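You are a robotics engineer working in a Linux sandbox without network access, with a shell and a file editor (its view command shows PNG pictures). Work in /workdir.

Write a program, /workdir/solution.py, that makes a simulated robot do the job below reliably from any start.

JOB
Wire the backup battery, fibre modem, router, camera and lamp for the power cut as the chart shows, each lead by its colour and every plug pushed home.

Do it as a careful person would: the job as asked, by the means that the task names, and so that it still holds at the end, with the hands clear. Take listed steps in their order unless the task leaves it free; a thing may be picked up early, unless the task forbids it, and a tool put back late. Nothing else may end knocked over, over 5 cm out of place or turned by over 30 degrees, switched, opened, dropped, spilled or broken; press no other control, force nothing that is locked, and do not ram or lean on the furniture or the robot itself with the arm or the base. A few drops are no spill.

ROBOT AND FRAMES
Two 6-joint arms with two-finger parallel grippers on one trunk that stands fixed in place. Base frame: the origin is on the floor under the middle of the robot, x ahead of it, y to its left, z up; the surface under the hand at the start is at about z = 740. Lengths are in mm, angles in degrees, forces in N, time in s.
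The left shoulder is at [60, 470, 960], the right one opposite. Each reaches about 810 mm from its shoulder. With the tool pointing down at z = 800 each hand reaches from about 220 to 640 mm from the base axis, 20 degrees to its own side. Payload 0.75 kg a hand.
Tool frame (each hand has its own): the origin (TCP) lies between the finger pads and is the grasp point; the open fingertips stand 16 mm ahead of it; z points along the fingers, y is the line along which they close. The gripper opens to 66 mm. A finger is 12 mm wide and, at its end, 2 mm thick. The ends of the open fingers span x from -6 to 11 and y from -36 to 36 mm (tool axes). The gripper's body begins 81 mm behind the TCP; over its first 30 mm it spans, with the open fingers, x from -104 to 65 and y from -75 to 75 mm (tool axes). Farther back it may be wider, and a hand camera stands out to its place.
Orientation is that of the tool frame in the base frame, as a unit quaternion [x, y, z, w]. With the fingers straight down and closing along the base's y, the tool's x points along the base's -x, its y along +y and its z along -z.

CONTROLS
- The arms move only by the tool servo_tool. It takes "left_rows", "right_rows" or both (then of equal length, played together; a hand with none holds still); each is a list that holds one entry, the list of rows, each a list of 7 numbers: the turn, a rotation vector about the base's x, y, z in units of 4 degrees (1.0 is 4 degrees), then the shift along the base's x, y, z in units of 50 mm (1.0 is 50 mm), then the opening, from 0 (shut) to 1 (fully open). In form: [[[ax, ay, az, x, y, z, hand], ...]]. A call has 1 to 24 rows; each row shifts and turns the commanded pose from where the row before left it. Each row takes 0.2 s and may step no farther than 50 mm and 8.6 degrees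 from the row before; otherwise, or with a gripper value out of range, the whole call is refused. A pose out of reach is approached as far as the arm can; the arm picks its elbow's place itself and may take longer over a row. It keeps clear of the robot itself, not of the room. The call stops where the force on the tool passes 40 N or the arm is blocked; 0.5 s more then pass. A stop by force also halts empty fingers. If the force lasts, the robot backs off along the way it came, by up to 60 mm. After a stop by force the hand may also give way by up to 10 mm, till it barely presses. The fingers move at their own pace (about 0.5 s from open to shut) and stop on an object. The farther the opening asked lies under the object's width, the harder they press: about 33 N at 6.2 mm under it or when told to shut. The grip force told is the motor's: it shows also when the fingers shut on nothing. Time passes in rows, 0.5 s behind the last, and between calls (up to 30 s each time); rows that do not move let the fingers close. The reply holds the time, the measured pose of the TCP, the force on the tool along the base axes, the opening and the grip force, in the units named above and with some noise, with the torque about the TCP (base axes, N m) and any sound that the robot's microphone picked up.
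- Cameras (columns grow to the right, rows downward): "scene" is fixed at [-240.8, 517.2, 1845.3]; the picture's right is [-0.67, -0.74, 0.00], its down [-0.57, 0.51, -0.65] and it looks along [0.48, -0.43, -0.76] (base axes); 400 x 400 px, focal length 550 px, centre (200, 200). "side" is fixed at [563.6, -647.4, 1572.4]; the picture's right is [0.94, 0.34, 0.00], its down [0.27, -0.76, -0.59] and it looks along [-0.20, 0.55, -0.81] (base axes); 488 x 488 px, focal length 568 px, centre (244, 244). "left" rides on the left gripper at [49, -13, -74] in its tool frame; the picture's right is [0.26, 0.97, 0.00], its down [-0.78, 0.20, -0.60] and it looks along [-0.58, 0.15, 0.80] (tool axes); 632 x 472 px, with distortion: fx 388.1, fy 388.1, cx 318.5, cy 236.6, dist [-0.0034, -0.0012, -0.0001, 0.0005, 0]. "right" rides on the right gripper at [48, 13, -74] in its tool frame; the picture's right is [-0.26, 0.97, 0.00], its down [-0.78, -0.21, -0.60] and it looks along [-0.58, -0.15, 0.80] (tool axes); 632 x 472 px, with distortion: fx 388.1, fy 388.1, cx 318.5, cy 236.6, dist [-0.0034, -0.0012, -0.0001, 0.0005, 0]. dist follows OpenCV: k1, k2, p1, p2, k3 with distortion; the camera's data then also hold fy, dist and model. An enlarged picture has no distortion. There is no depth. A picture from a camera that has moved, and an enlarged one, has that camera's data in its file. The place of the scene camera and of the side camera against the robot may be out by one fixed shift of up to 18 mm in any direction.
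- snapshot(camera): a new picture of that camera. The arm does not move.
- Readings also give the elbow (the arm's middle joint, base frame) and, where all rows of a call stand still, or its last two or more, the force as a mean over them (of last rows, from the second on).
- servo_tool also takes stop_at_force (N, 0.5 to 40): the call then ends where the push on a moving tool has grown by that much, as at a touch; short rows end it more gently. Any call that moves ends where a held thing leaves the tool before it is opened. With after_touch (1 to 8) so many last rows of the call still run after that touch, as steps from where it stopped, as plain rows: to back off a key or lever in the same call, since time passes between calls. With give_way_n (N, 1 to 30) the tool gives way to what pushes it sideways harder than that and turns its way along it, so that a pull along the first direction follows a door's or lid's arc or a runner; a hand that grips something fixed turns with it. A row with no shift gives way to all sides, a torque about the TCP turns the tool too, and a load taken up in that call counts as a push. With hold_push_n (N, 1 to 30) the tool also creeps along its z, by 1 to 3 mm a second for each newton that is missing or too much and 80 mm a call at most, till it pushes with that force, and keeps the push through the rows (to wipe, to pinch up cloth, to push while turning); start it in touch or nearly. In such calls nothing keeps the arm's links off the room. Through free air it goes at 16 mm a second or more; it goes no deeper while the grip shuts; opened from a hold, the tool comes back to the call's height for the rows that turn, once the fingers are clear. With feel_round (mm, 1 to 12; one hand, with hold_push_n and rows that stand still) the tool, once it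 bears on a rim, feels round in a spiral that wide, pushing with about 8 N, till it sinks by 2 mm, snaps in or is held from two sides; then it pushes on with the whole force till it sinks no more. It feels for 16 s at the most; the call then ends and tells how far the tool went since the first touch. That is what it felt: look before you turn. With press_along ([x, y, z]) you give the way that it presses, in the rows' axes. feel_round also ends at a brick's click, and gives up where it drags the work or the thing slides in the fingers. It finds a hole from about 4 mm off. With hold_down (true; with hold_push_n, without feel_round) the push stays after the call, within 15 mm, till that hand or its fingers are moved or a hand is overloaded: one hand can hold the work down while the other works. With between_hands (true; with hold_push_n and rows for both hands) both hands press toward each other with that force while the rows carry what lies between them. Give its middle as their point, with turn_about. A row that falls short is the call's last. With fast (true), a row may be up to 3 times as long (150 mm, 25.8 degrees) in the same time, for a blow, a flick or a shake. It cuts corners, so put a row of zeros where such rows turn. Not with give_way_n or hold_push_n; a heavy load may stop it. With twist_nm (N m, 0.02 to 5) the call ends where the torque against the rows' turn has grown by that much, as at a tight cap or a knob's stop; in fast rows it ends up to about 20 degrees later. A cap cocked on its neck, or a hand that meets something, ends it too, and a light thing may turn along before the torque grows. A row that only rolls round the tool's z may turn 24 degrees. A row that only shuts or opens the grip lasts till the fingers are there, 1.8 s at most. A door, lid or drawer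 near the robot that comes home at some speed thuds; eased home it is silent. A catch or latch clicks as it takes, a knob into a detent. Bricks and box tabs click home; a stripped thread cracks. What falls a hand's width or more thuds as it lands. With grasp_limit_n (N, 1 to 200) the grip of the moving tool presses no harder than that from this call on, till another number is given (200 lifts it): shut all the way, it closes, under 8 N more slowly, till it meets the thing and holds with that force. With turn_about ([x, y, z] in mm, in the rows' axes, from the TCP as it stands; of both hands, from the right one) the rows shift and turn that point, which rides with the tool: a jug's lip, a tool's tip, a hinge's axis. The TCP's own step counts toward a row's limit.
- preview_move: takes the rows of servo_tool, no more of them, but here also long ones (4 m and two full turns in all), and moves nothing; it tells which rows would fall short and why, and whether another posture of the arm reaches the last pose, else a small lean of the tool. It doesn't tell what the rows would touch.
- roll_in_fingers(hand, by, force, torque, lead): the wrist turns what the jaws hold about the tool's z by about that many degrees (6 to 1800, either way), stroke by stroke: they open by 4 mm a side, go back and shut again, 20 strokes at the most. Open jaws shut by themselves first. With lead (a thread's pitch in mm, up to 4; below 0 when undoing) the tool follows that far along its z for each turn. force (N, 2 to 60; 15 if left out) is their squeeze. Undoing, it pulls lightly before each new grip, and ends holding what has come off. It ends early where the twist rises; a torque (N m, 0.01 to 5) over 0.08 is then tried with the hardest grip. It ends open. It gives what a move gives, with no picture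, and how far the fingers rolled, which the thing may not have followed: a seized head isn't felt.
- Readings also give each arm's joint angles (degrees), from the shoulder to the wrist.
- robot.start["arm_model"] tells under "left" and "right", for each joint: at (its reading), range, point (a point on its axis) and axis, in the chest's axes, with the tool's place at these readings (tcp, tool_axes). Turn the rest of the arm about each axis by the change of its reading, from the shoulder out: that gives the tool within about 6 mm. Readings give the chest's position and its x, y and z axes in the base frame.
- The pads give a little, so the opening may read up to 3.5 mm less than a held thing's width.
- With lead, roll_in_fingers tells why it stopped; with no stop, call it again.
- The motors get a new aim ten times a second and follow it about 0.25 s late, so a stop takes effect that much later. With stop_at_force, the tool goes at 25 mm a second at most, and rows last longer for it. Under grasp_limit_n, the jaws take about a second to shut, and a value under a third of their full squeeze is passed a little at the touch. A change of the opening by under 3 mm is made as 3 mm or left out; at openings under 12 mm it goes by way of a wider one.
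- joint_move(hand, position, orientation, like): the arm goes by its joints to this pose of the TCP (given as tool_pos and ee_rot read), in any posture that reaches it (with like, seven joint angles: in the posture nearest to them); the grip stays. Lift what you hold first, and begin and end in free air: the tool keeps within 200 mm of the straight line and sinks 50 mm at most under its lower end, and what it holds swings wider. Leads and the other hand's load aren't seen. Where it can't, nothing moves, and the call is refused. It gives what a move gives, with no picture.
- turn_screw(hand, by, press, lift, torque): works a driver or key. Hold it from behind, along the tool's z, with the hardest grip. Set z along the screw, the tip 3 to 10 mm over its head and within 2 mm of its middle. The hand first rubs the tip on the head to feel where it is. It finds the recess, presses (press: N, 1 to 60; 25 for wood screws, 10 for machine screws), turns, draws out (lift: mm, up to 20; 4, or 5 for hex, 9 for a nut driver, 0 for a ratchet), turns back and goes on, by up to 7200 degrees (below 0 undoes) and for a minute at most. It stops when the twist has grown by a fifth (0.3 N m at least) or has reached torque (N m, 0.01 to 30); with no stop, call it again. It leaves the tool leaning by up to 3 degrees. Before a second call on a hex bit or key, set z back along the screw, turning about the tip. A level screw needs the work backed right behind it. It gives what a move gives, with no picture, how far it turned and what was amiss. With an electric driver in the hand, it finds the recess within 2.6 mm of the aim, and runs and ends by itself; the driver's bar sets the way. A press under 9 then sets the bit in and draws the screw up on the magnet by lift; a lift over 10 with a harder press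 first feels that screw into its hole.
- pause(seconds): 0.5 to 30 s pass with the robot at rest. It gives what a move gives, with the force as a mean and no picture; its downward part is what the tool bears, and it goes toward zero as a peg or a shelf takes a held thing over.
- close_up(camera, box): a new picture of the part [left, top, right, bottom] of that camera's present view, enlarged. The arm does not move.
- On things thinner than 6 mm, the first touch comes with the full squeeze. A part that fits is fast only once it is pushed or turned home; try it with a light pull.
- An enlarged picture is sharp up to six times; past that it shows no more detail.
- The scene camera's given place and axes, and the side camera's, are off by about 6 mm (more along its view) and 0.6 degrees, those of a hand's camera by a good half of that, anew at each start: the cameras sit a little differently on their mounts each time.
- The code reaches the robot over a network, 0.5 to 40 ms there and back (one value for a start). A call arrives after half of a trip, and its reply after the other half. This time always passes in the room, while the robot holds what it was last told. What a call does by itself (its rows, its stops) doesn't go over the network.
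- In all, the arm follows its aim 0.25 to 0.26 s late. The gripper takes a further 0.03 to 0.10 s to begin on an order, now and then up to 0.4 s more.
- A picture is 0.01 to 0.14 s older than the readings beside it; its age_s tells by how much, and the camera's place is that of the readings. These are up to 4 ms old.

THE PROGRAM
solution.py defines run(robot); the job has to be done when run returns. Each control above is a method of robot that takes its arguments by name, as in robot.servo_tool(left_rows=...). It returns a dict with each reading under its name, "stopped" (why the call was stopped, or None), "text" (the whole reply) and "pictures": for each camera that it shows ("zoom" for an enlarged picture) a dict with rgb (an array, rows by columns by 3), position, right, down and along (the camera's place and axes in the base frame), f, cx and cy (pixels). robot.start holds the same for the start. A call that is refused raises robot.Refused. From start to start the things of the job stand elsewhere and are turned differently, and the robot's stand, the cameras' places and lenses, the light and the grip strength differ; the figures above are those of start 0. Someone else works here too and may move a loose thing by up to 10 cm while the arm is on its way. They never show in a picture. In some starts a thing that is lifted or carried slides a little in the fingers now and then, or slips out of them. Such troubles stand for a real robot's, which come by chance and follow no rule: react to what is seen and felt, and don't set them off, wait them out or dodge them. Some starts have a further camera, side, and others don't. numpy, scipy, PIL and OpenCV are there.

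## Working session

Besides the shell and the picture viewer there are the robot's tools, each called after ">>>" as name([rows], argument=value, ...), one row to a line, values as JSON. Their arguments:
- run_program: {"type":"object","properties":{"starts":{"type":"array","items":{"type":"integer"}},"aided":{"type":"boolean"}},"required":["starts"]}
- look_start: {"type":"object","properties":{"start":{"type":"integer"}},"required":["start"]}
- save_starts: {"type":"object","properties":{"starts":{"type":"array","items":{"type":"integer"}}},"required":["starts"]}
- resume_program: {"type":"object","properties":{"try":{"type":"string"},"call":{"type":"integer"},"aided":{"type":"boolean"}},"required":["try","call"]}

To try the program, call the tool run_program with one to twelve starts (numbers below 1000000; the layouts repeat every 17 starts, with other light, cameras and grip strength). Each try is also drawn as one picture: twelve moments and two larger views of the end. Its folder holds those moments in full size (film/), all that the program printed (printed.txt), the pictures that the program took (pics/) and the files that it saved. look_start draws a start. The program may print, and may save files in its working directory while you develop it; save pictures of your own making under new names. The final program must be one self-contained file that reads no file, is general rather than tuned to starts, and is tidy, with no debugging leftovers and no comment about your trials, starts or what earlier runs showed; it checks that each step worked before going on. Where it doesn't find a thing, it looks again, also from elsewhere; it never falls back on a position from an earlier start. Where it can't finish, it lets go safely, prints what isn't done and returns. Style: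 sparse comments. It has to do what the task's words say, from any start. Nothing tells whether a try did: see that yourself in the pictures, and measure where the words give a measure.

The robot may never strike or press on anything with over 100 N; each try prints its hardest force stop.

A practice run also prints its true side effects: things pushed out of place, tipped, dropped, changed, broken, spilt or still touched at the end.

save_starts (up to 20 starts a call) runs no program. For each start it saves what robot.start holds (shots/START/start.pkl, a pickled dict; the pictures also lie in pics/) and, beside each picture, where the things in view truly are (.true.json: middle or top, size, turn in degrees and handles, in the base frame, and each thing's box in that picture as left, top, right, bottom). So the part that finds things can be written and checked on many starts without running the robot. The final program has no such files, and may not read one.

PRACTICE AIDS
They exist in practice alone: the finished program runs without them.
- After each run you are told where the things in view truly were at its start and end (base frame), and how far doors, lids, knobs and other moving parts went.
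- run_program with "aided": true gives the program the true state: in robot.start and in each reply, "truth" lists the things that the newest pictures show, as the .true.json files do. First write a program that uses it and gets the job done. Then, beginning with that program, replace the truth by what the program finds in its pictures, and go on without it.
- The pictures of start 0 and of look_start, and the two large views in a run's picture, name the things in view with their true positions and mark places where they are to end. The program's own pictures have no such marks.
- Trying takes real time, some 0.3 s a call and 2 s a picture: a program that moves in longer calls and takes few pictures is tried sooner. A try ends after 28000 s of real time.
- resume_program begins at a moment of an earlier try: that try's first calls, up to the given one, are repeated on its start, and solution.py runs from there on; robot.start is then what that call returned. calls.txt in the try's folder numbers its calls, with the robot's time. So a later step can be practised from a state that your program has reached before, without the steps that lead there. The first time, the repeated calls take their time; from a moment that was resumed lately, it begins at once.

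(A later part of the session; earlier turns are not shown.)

View /workdir/v/a.png

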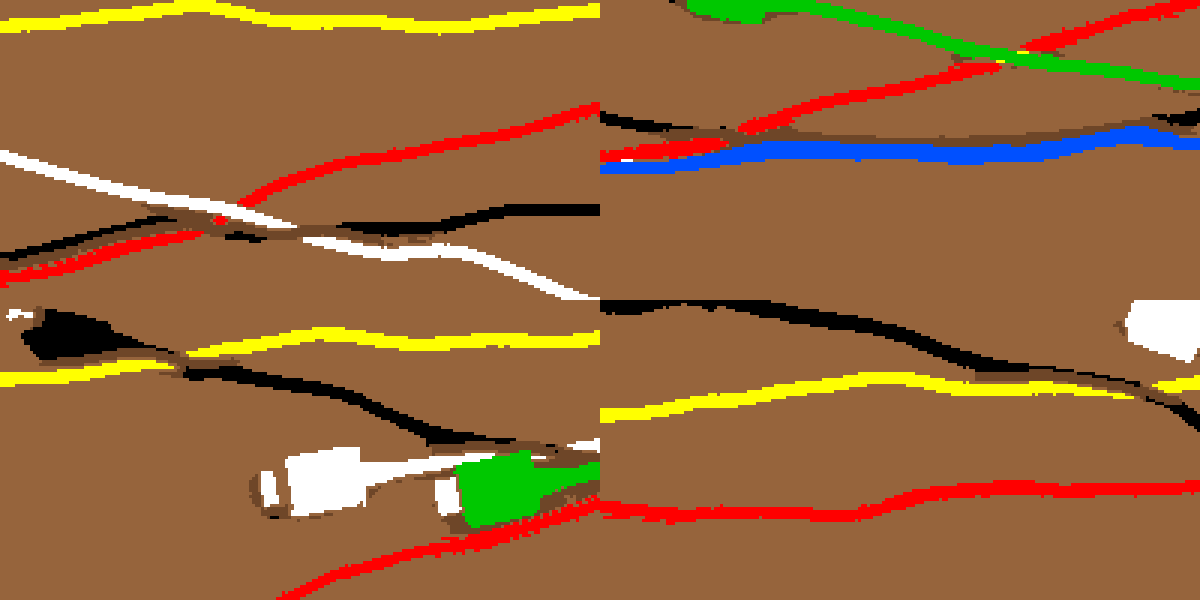

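```bash
cd /workdir && ls && wc -l src/*.py && cat src/a_base.py src/b_arm.py
```

```text
an1.py
an2.py
an3.py
an4.py
an5.py
ba.py
ba2.py
board1.pkl
board1.py
board2.py
build.py
cal1.py
cal_s0.pkl
dbg.py
ed.py
exp
fv.py
gauge.pkl
gf.py
gp.py
gv.py
ins.pkl
kin.py
lg.py
lib.py
m.py
mkcal.py
montage.py
montage2.py
mp.py
off.py
ov.py
pics
pl.py
pv.py
runs
shots
sight.pkl
sm.py
solution.py
src
src_old1
src_old2
src_old3
start0
t1.py
t10.py
t11.py
t12.py
t13.py
t14.py
t15.py
t16.py
t17.py
t2.py
t20.py
t21.py
t22.py
t23.py
t24.py
t25.py
t26.py
t27.py
t28.py
t3.py
t30.py
t31.py
t32.py
t33.py
t4.py
t5.py
t6.py
t7.py
t8.py
t9.py
tr.py
v
  126 src/a_base.py
  272 src/b_arm.py
  146 src/c_board.py
   57 src/d_space.py
  197 src/e_table.py
  292 src/f_plan.py
  452 src/g_job.py
 1542 total
"""Wires the backup battery, fibre modem, router, camera and lamp as the chart shows.

Lengths are in mm. Board frame: the origin is on the table under the middle of the
devices' front faces, x leads into the sockets, y runs left along the board, z is up.
"""
import itertools
from collections import Counter, namedtuple

import cv2
import numpy as np
from scipy.optimize import least_squares, minimize
from scipy.spatial.transform import Rotation

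UP = np.array([0., 0., 1.])
NOMINAL_TABLE = 740.
SOCKET_HEIGHT = 40.

# y of the middle, width, depth, height, and the grey of the case and of its lettering
Device = namedtuple('Device', 'y width depth height shade ink')
DEVICES = {
    'FIBRE': Device(318, 100, 80, 68, .95, 0),
    'ROUTER': Device(158, 155, 100, 68, .12, 1),
    'BACKUP': Device(-42, 195, 105, 91, .55, 1),
    'CAMERA': Device(-217, 94, 75, 68, .95, 0),
    'LAMP': Device(-335, 70, 70, 68, .75, 0),
}
Socket = namedtuple('Socket', 'device label y kind colour')
SOCKETS = [
    Socket('FIBRE', 'LAN', 23, 'network', 'yellow'),
    Socket('FIBRE', '9V', -23, 'barrel', 'red'),
    Socket('ROUTER', 'WAN', 46, 'network', 'yellow'),
    Socket('ROUTER', '12V', 0, 'barrel', 'black'),
    Socket('ROUTER', 'LAN', -46, 'network', 'blue'),
    Socket('BACKUP', '9V', 69, 'barrel', 'red'),
    Socket('BACKUP', '12V', 23, 'barrel', 'black'),
    Socket('BACKUP', 'USB A', -23, 'usb-a', 'white'),
    Socket('BACKUP', 'USB B', -69, 'usb-a', 'green'),
    Socket('CAMERA', 'LAN', 23, 'network', 'blue'),
    Socket('CAMERA', '5V', -23, 'usb-c', 'white'),
    Socket('LAMP', '5V', 0, 'usb-c', 'green'),
]
# body and metal tip as length, width, height; the socket's mouth as width, height
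Kind = namedtuple('Kind', 'body tip mouth round')
KINDS = {
    'network': Kind((23, 14, 12), (14, 11.7, 8), (12.7, 9), False),
    'barrel': Kind((24, 12, 12), (10, 5.5, 5.5), (6.5, 6.5), True),
    'usb-a': Kind((23, 17, 10), (10, 12, 4.5), (13, 5.5), False),
    'usb-c': Kind((21, 13, 9), (7, 8.3, 2.6), (9.3, 3.6), False),
}
LEAD_LENGTHS = {'yellow': 390, 'red': 522, 'black': 429, 'blue': 558, 'white': 426, 'green': 475}


def place_of(socket):
    return DEVICES[socket.device].y + socket.y


def mate_of(socket):
    return next(other for other in SOCKETS if other.colour == socket.colour and other != socket)


class Trouble(Exception):
    """A step did not work."""


def turn(vector):
    return Rotation.from_rotvec(vector).as_matrix()


def turn_between(start, end):
    return Rotation.from_matrix(end @ start.T).as_rotvec()


def turn_about(axis, angle):
    x, y, z = axis
    cross = np.array([[0, -z, y], [z, 0, -x], [-y, x, 0]])
    return np.eye(3) + np.sin(angle) * cross + (1 - np.cos(angle)) * cross @ cross


def angle_about(axis, a, b):
    return np.arctan2(np.linalg.det([axis, a, b]), a @ b - (axis @ a) * (axis @ b))


def heading(yaw, pitch=0., roll=0.):
    """Axes whose x points toward yaw, raised by pitch, and rolled about the level line (degrees)."""
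    yaw, pitch, roll = np.radians([yaw, pitch, roll])
    return turn_about(UP, yaw) @ turn_about((1, 0, 0), roll) @ turn_about((0, 1, 0), -pitch)


def hand_axes(yaw, pitch, roll=0.):
    """Fingers down, then raised toward yaw by pitch; the camera looks toward yaw."""
    return heading(yaw, pitch, roll) * [-1, 1, -1]


def unit(vector):
    return np.asarray(vector) / np.linalg.norm(vector)


class Pose:
    def __init__(self, p, R):
        self.p, self.R = np.asarray(p, float), R

    def __matmul__(self, other):
        return Pose(self(other.p), self.R @ other.R)

    def __call__(self, points):
        return np.asarray(points) @ self.R.T + self.p

    def local(self, points):
        return (np.asarray(points) - self.p) @ self.R

    def inverse(self):
        return Pose(-self.p @ self.R, self.R.T)

    def shifted(self, step):
        return Pose(self.p + step, self.R)

    def varied(self, change):
        """Shifted along and turned about its own axes (mm, degrees)."""
        return self @ Pose(change[:3], turn(np.radians(change[3:])))

    def toward(self, other, share):
        return Pose(self.p + share * (other.p - self.p), turn(share * turn_between(self.R, other.R)) @ self.R)

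    @property
    def yaw(self):
        return np.degrees(np.arctan2(self.R[1, 0], self.R[0, 0]))


JOINTS = [0, 1, 3, 4, 5, 6]
FRICTION = np.radians([.25, .55, .4, .15, .08, .3])
STIFFNESS = np.array([64., 280, 260, 45, 120, 10])
USUAL_SAG, SAG_SPREAD = np.radians([[0, .6, -.9, 0, 0, 0], [1, 1.8, 3.5, 2.7, 2.5, 3.3]])
FULL_OPENING = 66.
MOST_LAG = 68.
# how large the errors tend to be: joint offsets, joint flex under weight, the camera's shift and turn, the shoulder's shift
ARM_ERRORS = np.r_[[3.] * 6, [.001, .3, .3, .5, .5, .001], [6.] * 3, [.4] * 3, [1.5] * 3]


class Arm:
    """One arm, commanded in joint space so that offsets, sag and friction can be made up for."""

    def __init__(self, robot, side):
        self.robot, self.side = robot, side
        self.sign = 1 if side == 'left' else -1
        start = robot.start
        model, chest = start['arm_model'][side], np.array(start['chest position'])
        self.zero = np.radians(model['at'])[JOINTS]
        self.limits = np.radians(model['range'])[JOINTS]
        self.points = np.array(model['point'])[JOINTS] + chest
        self.axes = np.array([unit(model['axis'][j]) for j in JOINTS])
        self.tool_zero = Pose(model['tcp'] + chest, Rotation.from_matrix(np.array(model['tool_axes']).T).as_matrix())
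        self.heard_snap = self.heard_pop = self.stopped = False
        self.read(start)
        picture = start['pictures'][side]
        axes = Rotation.from_matrix(np.transpose([picture[name] for name in ('right', 'down', 'along')])).as_matrix()
        self.rated_mount = self.chain(self.q)[0].inverse() @ Pose(picture['position'], axes)
        self.lens, self.picture_size = lens_of(picture), np.array(picture['rgb'].shape[1::-1])
        self.set_errors(np.zeros(len(ARM_ERRORS)))
        self.command, self.sag, self.opening = self.q.copy(), np.zeros(6), min(self.width, FULL_OPENING)
        self.load = np.zeros((0, 3))

    def set_errors(self, errors):
        self.errors, self.offset, self.flex = errors, np.radians(errors[:6]), np.radians(errors[6:12]) / 300
        self.mount, self.shoulder_shift = self.rated_mount.varied(errors[12:18]), errors[18:]

    def chain(self, q):
        """The tool's pose and Jacobian."""
        R, t, axes, points = np.eye(3), np.zeros(3), [], []
        for axis, point, angle in zip(self.axes, self.points, q - self.zero):
            axes.append(R @ axis)
            points.append(R @ point + t)
            R = R @ turn_about(axis, angle)
            t = points[-1] - R @ point
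        tool = Pose(t, R) @ self.tool_zero
        return tool, np.vstack([np.cross(axes, tool.p - points).T, np.transpose(axes)])

    def solve(self, pose):
        """Joint readings that put the tool at a pose, with the wrist bent the usual way; None if out of reach."""
        a, (shoulder, elbow, wrist) = self.axes, self.points[[1, 2, 4]]
        reach = pose(self.tool_zero.local(wrist)) - shoulder - self.shoulder_shift
        upper, fore, fingers = shoulder - elbow, wrist - elbow, self.tool_zero.R[:, 2]
        cosine = (upper @ upper + fore @ fore - reach @ reach) / (2 * np.linalg.norm(upper) * np.linalg.norm(fore))
        if abs(cosine) > .995:
            return None
        bend, along = angle_about(a[2], upper, fore), a[3] * np.sign(a[3] @ fore)
        t0 = angle_about(a[0], wrist - shoulder, reach)
        t2 = np.sign(bend) * np.arccos(cosine) - bend
        t1 = angle_about(a[1], turn_about(a[2], t2) @ fore - upper, turn_about(a[0], -t0) @ reach)
        rest = (turn_about(a[0], t0) @ turn_about(a[1], t1) @ turn_about(a[2], t2)).T @ pose.R @ self.tool_zero.R.T
        tilt = angle_about(a[4], along, fingers)
        t4 = np.sign(tilt) * np.arccos(np.clip(along @ rest @ fingers, -1, 1)) - tilt
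        t3 = angle_about(a[3], turn_about(a[4], t4) @ fingers, rest @ fingers)
        t5 = angle_about(a[5], a[4], (turn_about(a[3], t3) @ turn_about(a[4], t4)).T @ rest @ a[4])
        return (self.zero + [t0, t1, t2, t3, t4, t5] - self.offset + np.pi) % (2 * np.pi) - np.pi

    def slack(self, pose):
        """How many degrees a pose keeps from the joints' limits and from a straight elbow or wrist."""
        q = self.solve(pose)
        if q is None:
            return -90.
        room = np.degrees(np.minimum(q - self.limits[:, 0], self.limits[:, 1] - q))
        q = np.degrees(q)
        return min(room.min() - 2, 146 - q[2], q[2] - 20, q[4] - 6, 150 - abs(q[3]))

    def read(self, reply):
        q = np.radians(reply[self.side + '_joint angles'])[JOINTS]
        tool, jacobian = self.chain(q)
        told = Rotation.from_quat(reply[self.side + '_ee_rot']).as_matrix()
        weight = np.repeat([1 / .08, 1 / .0007], 3)
        miss = np.r_[reply[self.side + '_tool_pos'] - tool.p, turn_between(tool.R, told)] * weight
        self.q = q + np.linalg.lstsq(np.vstack([jacobian * weight[:, None], np.eye(6) / .001]), np.r_[miss, np.zeros(6)])[0]
        sounds = reply.get('text', '').partition('heard:')[2]
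        self.force, self.width = np.array(reply[self.side + '_wrist_force']), reply[self.side + '_gripper_width']
        self.heard_snap |= 'snap' in sounds
        self.heard_pop |= 'pop' in sounds

    def tool(self, q=None, levers=None):
        """Where the tool truly is at these joint readings."""
        q = self.q if q is None else q
        levers = self.chain(q)[1][2] if levers is None else levers
        return self.chain(q + self.offset + self.flex * levers)[0].shifted(self.shoulder_shift)

    def joints_for(self, pose):
        q = self.solve(pose)
        if q is None:
            raise Trouble('a pose is out of reach')
        tool, jacobian = self.tool(q), self.chain(q + self.offset)[1]
        return q + np.linalg.lstsq(jacobian, np.r_[pose.p - tool.p, turn_between(tool.R, pose.R)], rcond=1e-5)[0]

    def between(self, start, end, step):
        """Joint angles after start up to end, in steps that fit a row."""
        a, b = self.chain(start)[0], self.chain(end)[0]
        count = int(1 + max(np.linalg.norm(b.p - a.p) / step, np.degrees(np.abs(end - start).sum()) / 16,
                            np.degrees(np.linalg.norm(turn_between(a.R, b.R))) / 6.5))
        return [start + (end - start) * k / count for k in range(1, count + 1)]

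    def route(self, poses, step=35., q=None):
        """A joint path along straight lines through the poses; awkward stretches are bridged by the joints."""
        path = [self.q if q is None else q]
        start = self.tool(path[0])
        for pose in poses:
            count = int(1 + max(np.linalg.norm(pose.p - start.p) / step, np.linalg.norm(turn_between(start.R, pose.R)) / .11))
            on_the_way = [start.toward(pose, k / count) for k in range(1, count)]
            for stop in [stop for stop in on_the_way if self.slack(stop) > 0] + [pose]:
                path += self.between(path[-1], self.joints_for(stop), step * 1.2)
            start = pose
        return path

    def send(self, commands):
        """Plays joint commands as rows; raises Trouble if the arm was held up."""
        commands = [q for a, b in zip([self.command] + commands, commands) for q in self.between(a, b, 45)]
        for first in range(0, len(commands), 24):
            batch = commands[first:first + 24]
            poses = [self.chain(q)[0] for q in [self.command] + batch]
            rows = np.array([[*np.degrees(turn_between(a.R, b.R)) / 4, *(b.p - a.p) / 50, self.opening / FULL_OPENING]
                             for a, b in zip(poses, poses[1:])])
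            reply = self.robot.servo_tool(**{self.side + '_rows': [rows.round(9).tolist()]})
            self.read(reply)
            self.command = batch[-1]
            note(self, reply)  #D
            if reply['stopped'] or 'out of reach' in reply['text']:
                self.sag = USUAL_SAG + np.clip(self.sag - USUAL_SAG, -SAG_SPREAD / 3, SAG_SPREAD / 3)
                self.command, self.stopped = self.q + self.sag, True
                raise Trouble(f'the {self.side} arm was held up: {reply["stopped"] or "out of reach"}')

    def move(self, *poses, step=35.):
        self.follow(self.route(poses, step))

    def follow(self, path):
        """Leads each joint by its friction the way it turns, and learns how far it sags."""
        lead, commands = self.command - self.q - self.sag, []
        for before, q in zip(path, path[1:]):
            way = np.sign(q - before) * (np.abs(q - before) > FRICTION * .05)
            lead = np.where(way, way * FRICTION, lead)
            commands.append(q + self.sag + lead)
        if len(commands) == 1:
            commands.insert(0, (self.command + commands[0]) / 2)
        self.send(commands + commands[-1:])
        moved = (self.q - path[0]) * np.sign(lead) > np.radians([.05, .05, .05, .15, .15, .2])
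        self.sag = np.where(moved | (np.abs(self.q - path[0]) > .02), self.command - self.q - lead, self.sag)

    def resync(self):
        """A stop leaves the command only roughly known; in free air a move by the joints sets it exactly."""
        if self.stopped:
            q = self.q  #D
            self.command = self.q + USUAL_SAG
            pose, like = self.chain(self.command)[0], np.insert(np.degrees(self.command), 2, 0)
            self.read(self.robot.joint_move(hand=self.side, position=pose.p.tolist(), like=like.tolist(),
                                            orientation=Rotation.from_matrix(pose.R).as_quat().tolist()))
            print('   resync', np.degrees(self.sag), np.degrees(self.command - self.q), np.degrees(self.q - q))  #D
            self.sag, self.stopped = self.command - self.q, False

    def nudge(self, step):
        """Shifts the command without turning it; the arm follows turns only in coarse steps."""
        goal, q = self.chain(self.command)[0].shifted(step), self.command
        for _ in range(4):
            tool, jacobian = self.chain(q)
            q = q + np.linalg.solve(jacobian, np.r_[goal.p - tool.p, turn_between(tool.R, goal.R)])
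        self.send([q, q])

    def glide(self, point, target, direction, distances):
        """Steers a point on the tool along a line, stopping at these distances from a target. Returns how far off the line it ends."""
        for distance in distances:
            error = target - self.tool()(point)
            ahead = error @ direction
            self.nudge(direction * np.clip(ahead - distance, .3, 2.2 + .6 * max(distance, 0)) + .7 * (error - ahead * direction))
        return np.linalg.norm(np.cross(target - self.tool()(point), direction))

    def bend(self, point, direction, force, capped=True):
        """How far to command the joints beyond their place to press along a direction through a point on the tool.
        What the soft first joint cannot give is made up by a slight side load."""
        tool, jacobian = self.chain(self.q + self.offset)
        levers = jacobian[:3].T + np.cross(jacobian[3:].T, tool.R @ point)
        straight, sideways = (levers @ way / 1000 / STIFFNESS for way in (direction * force, np.cross(UP, direction)))
        most = MOST_LAG / max(np.linalg.norm(levers[0]), 610) if capped else np.inf
        return straight - sideways * (straight[0] - np.clip(straight[0], -most, most)) / sideways[0]

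    def grip(self, opening):
        self.opening = min(opening, FULL_OPENING)
        self.send([self.command] * 3)

    def look(self):
        return View(self, self.robot.snapshot(camera=self.side)['pictures'][self.side])

    def zoom(self, points):
        """An enlarged picture that holds the points."""
        size = self.picture_size
        pixels = project(self.lens, (self.tool() @ self.mount).local(points))
        share = np.clip((np.ptp(pixels, axis=0) / size).max(), 1 / 6, 1)
        corner = np.clip((pixels.min(0) + pixels.max(0) - share * size) / 2, 0, (1 - share) * size)
        box = np.r_[corner, corner + share * size].round(1).tolist()
        return View(self, self.robot.close_up(camera=self.side, box=box)['pictures']['zoom'])

    def aim(self, target, distance, axes, row=0.):
        """The tool pose from which the camera sees the target; row is its angle above the picture's middle."""
        ray = self.mount.R @ unit([0, np.tan(np.radians(row)), 1])
        return Pose(target - axes @ (self.mount.p + ray * distance), axes)


FINGER_OUTLINE = np.array([(-1.3, 0, 15.6), (8.4, 0, 15.6), (-1.3, 1.4, 15.6), (8.4, 1.4, 15.6), (-27, 6.5, -58), (-27, 20, -58),
                           (23, 2.5, -58), (23, 34.5, -58), (0, 30, -72)])
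Lens = namedtuple('Lens', 'focal centre dist')


def lens_of(picture):
    return Lens(np.array([picture['f'], picture.get('fy', picture['f'])]),
                np.array([picture['cx'], picture['cy']]) - .5, np.array(picture.get('dist', np.zeros(5))))


def project(lens, points):
    k1, k2, p1, p2, k3 = lens.dist
    depth = np.maximum(points[..., 2], 1)
    x, y = points[..., 0] / depth, points[..., 1] / depth
    r2 = np.minimum(x * x + y * y, 3)
    gain = 1 + r2 * (k1 + r2 * (k2 + r2 * k3))
    bent = np.stack([x * gain + 2 * p1 * x * y + p2 * (r2 + 2 * x * x), y * gain + 2 * p2 * x * y + p1 * (r2 + 2 * y * y)], -1)
    return bent * lens.focal + lens.centre


def like_wood(rgb):
    red, green, blue = np.moveaxis(rgb + 8., -1, 0)
    return (red > 1.3 * green) & (red < 2.3 * green) & (green > 1.25 * blue)


class View:
    """A hand camera's picture with the joint readings that it was taken at."""

    def __init__(self, arm, picture):
        self.arm, self.q, self.rgb = arm, arm.q.copy(), np.ascontiguousarray(picture['rgb'])
        self.lens, self.width, self.levers = lens_of(picture), arm.width, arm.chain(self.q)[1][2]
        self.grey = cv2.cvtColor(self.rgb, cv2.COLOR_RGB2GRAY).astype(np.float32)
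        self.wood = np.median(np.r_[self.rgb[like_wood(self.rgb), 0], 80.])
        self.call = getattr(arm.robot, 'calls', 0)  #D
        self.update()

    def update(self):
        self.tool = self.arm.tool(self.q, self.levers)
        self.camera = self.tool @ self.arm.mount

    def pixels(self, points):
        return project(self.lens, self.camera.local(points))

    def sample(self, image, points, outside=0):
        where = self.pixels(points).astype(np.float32)
        return cv2.remap(image, where, None, cv2.INTER_LINEAR, borderValue=outside)

    def scale(self, point, direction):
        """Pixels per mm along a direction."""
        return np.linalg.norm(self.pixels(point + direction) - self.pixels(point))

    def finger_mask(self, margin, sides=(1, -1)):
        """The pixels that the fingers cover, with a margin in mm; side 1 is the finger next to the camera."""
        mask = np.zeros(self.grey.shape, np.uint8)
        for side in sides:
            finger = (FINGER_OUTLINE[:, None] + corners((-margin, margin) * 3) + [0, self.width / 2, 0]).reshape(-1, 3)
            pixels = project(self.lens._replace(dist=np.zeros(5)), self.arm.mount.local(finger * [1, -side * self.arm.sign, 1]))
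            cv2.fillConvexPoly(mask, cv2.convexHull(pixels.round().astype(np.int32)), 1)
        return mask
```

```bash
cd /workdir && cat src/c_board.py src/d_space.py
```

```text
LABEL_WIDTHS = {'LAN': 32.5, 'WAN': 37, '9V': 19, '12V': 28.5, '5V': 19, 'USB A': 36.5, 'USB B': 36.5}


def face_grid(face, left, right, top, bottom, scale):
    """Points on an upright plane, as the pixels of a picture seen from the front."""
    y, z = np.meshgrid(np.arange(left, right - 1e-6, -1 / scale), np.arange(top, bottom - 1e-6, -1 / scale))
    return face(np.stack([0 * y, y, z], -1))


def draw_socket(socket, scale, half_width, top, bottom):
    """What a socket and its label look like from the front."""
    device, kind, fine = DEVICES[socket.device], KINDS[socket.kind], 4
    grid = face_grid(Pose(np.zeros(3), np.eye(3)), half_width + 1, -half_width - 1, top + 1, bottom - 1, scale * fine)
    y, z = grid[..., 1], grid[..., 2]
    width, height = kind.mouth
    edge = np.hypot(y, z) - width / 2 if kind.round else np.maximum(abs(y) - width / 2, abs(z) - height / 2)
    image = np.select([edge < 0, edge < .8], [0, .9], device.shade)
    text = np.zeros((120, 500), np.uint8)
    cv2.putText(text, socket.label, (20, 100), cv2.FONT_HERSHEY_SIMPLEX, 3, 1, 12)
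    left, upper, columns, rows = cv2.boundingRect(text)
    column = left + columns * (.5 - y / LABEL_WIDTHS[socket.label])
    row = upper + rows * (.5 - (z - 17.5) / (8.8 if 'USB' in socket.label else 11.5))
    image[cv2.remap(text, column.astype(np.float32), row.astype(np.float32), cv2.INTER_NEAREST) > 0] = device.ink
    border = int(scale * fine)
    return cv2.GaussianBlur(image.astype(np.float32), (0, 0), fine * .4)[border:-border:fine, border:-border:fine]


def best_match(image, template):
    """The best correlation and its (column, row) to a fraction of a pixel."""
    scores = cv2.matchTemplate(image, template, cv2.TM_CCOEFF_NORMED)
    _, best, _, (column, row) = cv2.minMaxLoc(scores)
    if not (0 < column < scores.shape[1] - 1 and 0 < row < scores.shape[0] - 1):
        return 0., np.zeros(2)
    lines = scores[row, column - 1:column + 2], scores[row - 1:row + 2, column]
    return best, np.array([column, row]) + [(a - c) / (2 * min(a + c - 2 * b, -1e-9)) for a, b, c in lines]


def match_socket(view, socket, face, margin, likeness=.8):
    """Where a socket that is expected at the origin of face appears on that plane, or None."""
    width, height = KINDS[socket.kind].mouth
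    blur = [.7 / max(view.scale(face.p, face.R[:, k]), .01) for k in (1, 2)]
    if max(blur) > 1.6:
        return None
    with_label, mouth_alone = (20, 26, -8), (round(width / 2) + 3, round(height / 2) + 3, -round(height / 2) - 3)
    for box, reach, needed in [(with_label, margin, .62)] * (margin > 3) + [(mouth_alone, min(margin, 3), likeness)]:
        half, top, bottom = box
        template = cv2.GaussianBlur(draw_socket(socket, 4, *box), (0, 0), 4 * blur[0], sigmaY=4 * blur[1])
        image = view.sample(view.grey, face_grid(face, half + reach, -half - reach, top + reach, bottom - reach, 4))
        score, place = best_match(image, template)
        if score < needed:
            return None
        face = face.shifted(face.R @ [0, *(reach - place / 4)])
    return face.p


def search_devices(view):
    """Tries distances and slants for the router's and the battery's faces. Returns score, name and pose."""
    templates = {name: cv2.GaussianBlur(np.hstack([draw_socket(socket, 1, 23, 26, -8)[:, :-1] for socket in SOCKETS
                                                   if socket.device == name]), (0, 0), .8) for name in ('ROUTER', 'BACKUP')}
    best, eye = (0, None, None), view.camera.p
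    grain = np.random.default_rng(0).normal(0, 2, (121, 601)).astype(np.float32)
    for distance, yaw, roll in itertools.product(130 * 1.06 ** np.arange(20), (-9, -4.5, 0, 4.5, 9), (-8, -4, 0, 4, 8)):
        face = Pose([eye[0] + distance, eye[1], NOMINAL_TABLE + SOCKET_HEIGHT], heading(yaw, 0, roll))
        image = view.sample(view.grey, face_grid(face, 300, -300, 70, -50, 1)) + grain
        for name, template in templates.items():
            score, (column, row) = best_match(image, template)
            if score > best[0]:
                best = score, name, Pose(face([0, 300 - column - template.shape[1] / 2, 70 - row - 26]), face.R)
    return best


class Board:
    """The board's pose, found together with the errors of the arms from many sightings of its sockets."""

    def __init__(self, arms):
        self.arms, self.sightings, self.filled = arms, [], set()
        self.pose, self.state = None, np.zeros(5 + len(DEVICES))

    def set_state(self, state):
        """x, y, z, yaw and roll of the board, then each device's shift along it."""
        self.state = state
        self.pose = Pose(state[:3], heading(state[3], 0, state[4]))

    def mouth(self, socket):
        y = place_of(socket) + self.state[5 + list(DEVICES).index(socket.device)]
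        return Pose(self.pose([0, y, SOCKET_HEIGHT]), self.pose.R)

    def find(self, view):
        """Searches a picture for the router or the backup battery, with no knowledge of where they are."""
        score, name, face = search_devices(view)
        print('find', view.arm.side, name, score, face and face.p, face and face.yaw)  #D
        if score < .5:
            return False
        places = {socket: match_socket(view, socket, face.shifted(face.R[:, 1] * socket.y), 6, .68)
                  for socket in SOCKETS if socket.device == name}
        found = [(view, socket, view.pixels(place)) for socket, place in places.items() if place is not None]
        if len(found) < 3:
            return False
        if self.pose is None:
            self.set_state(np.r_[face([0, -DEVICES[name].y, -SOCKET_HEIGHT]), face.yaw, np.zeros(1 + len(DEVICES))])
        self.sightings += found
        self.adjust()
        return True

    def observe(self, view, margin, sockets=SOCKETS):
        """Adds the sockets that a picture shows near where they are expected. Returns their number."""
        known = {socket for seen, socket, _ in self.sightings if seen is view}
        count = len(known)
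        for socket in sockets:
            mouth = self.mouth(socket)
            inside = view.sample(np.ones_like(view.grey), mouth.p[None, None])[0, 0] > .9
            place = match_socket(view, socket, mouth, margin) if inside and socket not in known else None
            if place is not None:
                self.sightings.append((view, socket, view.pixels(place)))
                count += 1
        return count

    def adjust(self):
        views = list({id(view): view for view, _, _ in self.sightings}.values())
        groups = [[(SOCKETS.index(socket), pixel) for seen, socket, pixel in self.sightings if seen is view] for view in views]
        groups = [(np.array([index for index, _ in group]), np.array([pixel for _, pixel in group])) for group in groups]
        count = len(ARM_ERRORS)
        spread = np.r_[ARM_ERRORS, ARM_ERRORS, [1e4, 1e4, 3, 1e4, .15], [1.] * len(DEVICES)]
        usual = np.zeros(len(spread))
        usual[2 * count + 2] = NOMINAL_TABLE

        def apply(x):
            for k, arm in enumerate(self.arms):
                arm.set_errors(x[count * k:count * (k + 1)])
            self.set_state(x[2 * count:])
            for view in views:
                view.update()

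        def misses(x):
            apply(x)
            mouths = np.array([self.mouth(socket).p for socket in SOCKETS])
            errors = np.vstack([(view.pixels(mouths[index]) - pixels) * view.arm.lens.focal / view.lens.focal / .5
                                for view, (index, pixels) in zip(views, groups)])
            softened = errors / (1 + (errors ** 2).sum(1, keepdims=True) / 9) ** .25
            return np.r_[softened.ravel(), (x - usual) / spread]

        fit = least_squares(misses, np.concatenate([arm.errors for arm in self.arms] + [self.state]), method='lm', xtol=1e-4, ftol=1e-3)
        apply(fit.x)
        self.fit = fit  #D


def device_boxes():
    boxes = [(0, device.depth, device.y - device.width / 2, device.y + device.width / 2, 0, device.height)
             for device in DEVICES.values()]
    router, camera, lamp = (DEVICES[name].y for name in ('ROUTER', 'CAMERA', 'LAMP'))
    return boxes + [(0, 115, -383, 383, 0, 26), (80, 100, router - 75, router + 75, 0, 130),
                    (16, 74, camera - 21, camera + 21, 0, 124), (17, 65, lamp - 23, lamp + 23, 145, 185),
                    (45, 65, lamp - 6, lamp + 6, 0, 160)]


# the devices, the chart behind them and the neighbouring work place, as x, y and z ranges in the board frame
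FIXED_BOXES = device_boxes() + [(120, 400, -300, 400, 0, 330), (-300, 400, -900, -490, 0, 260)]
ROBOT_BODY = (-400, 168, -700, 700, 0, 905)


def corners(box):
    return np.array(list(itertools.product(box[0:2], box[2:4], box[4:6])), float)


def wire_frame(vertices):
    """Points along the edges and across the faces of a body with eight corners."""
    steps = np.array([s for s in itertools.product(*[np.linspace(0, 1, 6)] * 3) if 0 in s or 1 in s])
    weights = np.array([np.prod(np.where(corner, steps, 1 - steps), 1) for corner in itertools.product((0, 1), repeat=3)])
    return weights.T @ np.asarray(vertices, float)


HAND_BODY = np.vstack([
    wire_frame(corners((-24, 24, -77, 77, -96, -69))), wire_frame(corners((38, 64, -25, 25, -93, -68))),
    wire_frame(corners((-38, 24, -26, 26, -225, -96))),
    wire_frame([(x, y, z) for (x, z) in ((-106, -98), (-116, -119), (-45, -117), (-70, -138)) for y in (-26, 26)])])
FINGER = np.vstack([wire_frame([(x, y, z) for z, xs, ys in pair for x in xs for y in ys]) for pair in (
    ((16, (-4, 6), (0, 2.5)), (-42, (-31, 33), (3, 24))), ((-42, (-31, 33), (3, 24)), (-69, (-22, 22), (4, 26))))])


def hand_points(opening):
    finger = FINGER + [0, opening / 2, 0]
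    return np.vstack([HAND_BODY, finger, finger * [1, -1, 1]])


def distance_to_boxes(points, boxes):
    boxes = np.asarray(boxes, float)
    roughly = np.maximum(boxes[:, 0::2] - points.max(0), points.min(0) - boxes[:, 1::2]).max(1)
    if roughly.min() > 40:
        return 40
    boxes = boxes[roughly <= 40]
    gaps = np.maximum(boxes[:, 0::2] - points[:, None], points[:, None] - boxes[:, 1::2])
    return min(40, (np.linalg.norm(np.maximum(gaps, 0), axis=2) + np.minimum(gaps.max(2), 0)).min())


def clearance(board, tool, opening, load=np.zeros((0, 3)), own=None):
    """How far a hand keeps from the devices, the plugs in all sockets but its own, and the robot's body."""
    boxes, points = list(FIXED_BOXES), tool(np.vstack([hand_points(opening), load]))
    for socket in board.filled - {own}:
        y = place_of(socket)
        boxes.append((-38, 0, y - 9, y + 9, SOCKET_HEIGHT - 7, SOCKET_HEIGHT + 6))
    return min(distance_to_boxes(board.pose.local(points), boxes), distance_to_boxes(points, [ROBOT_BODY]))
```

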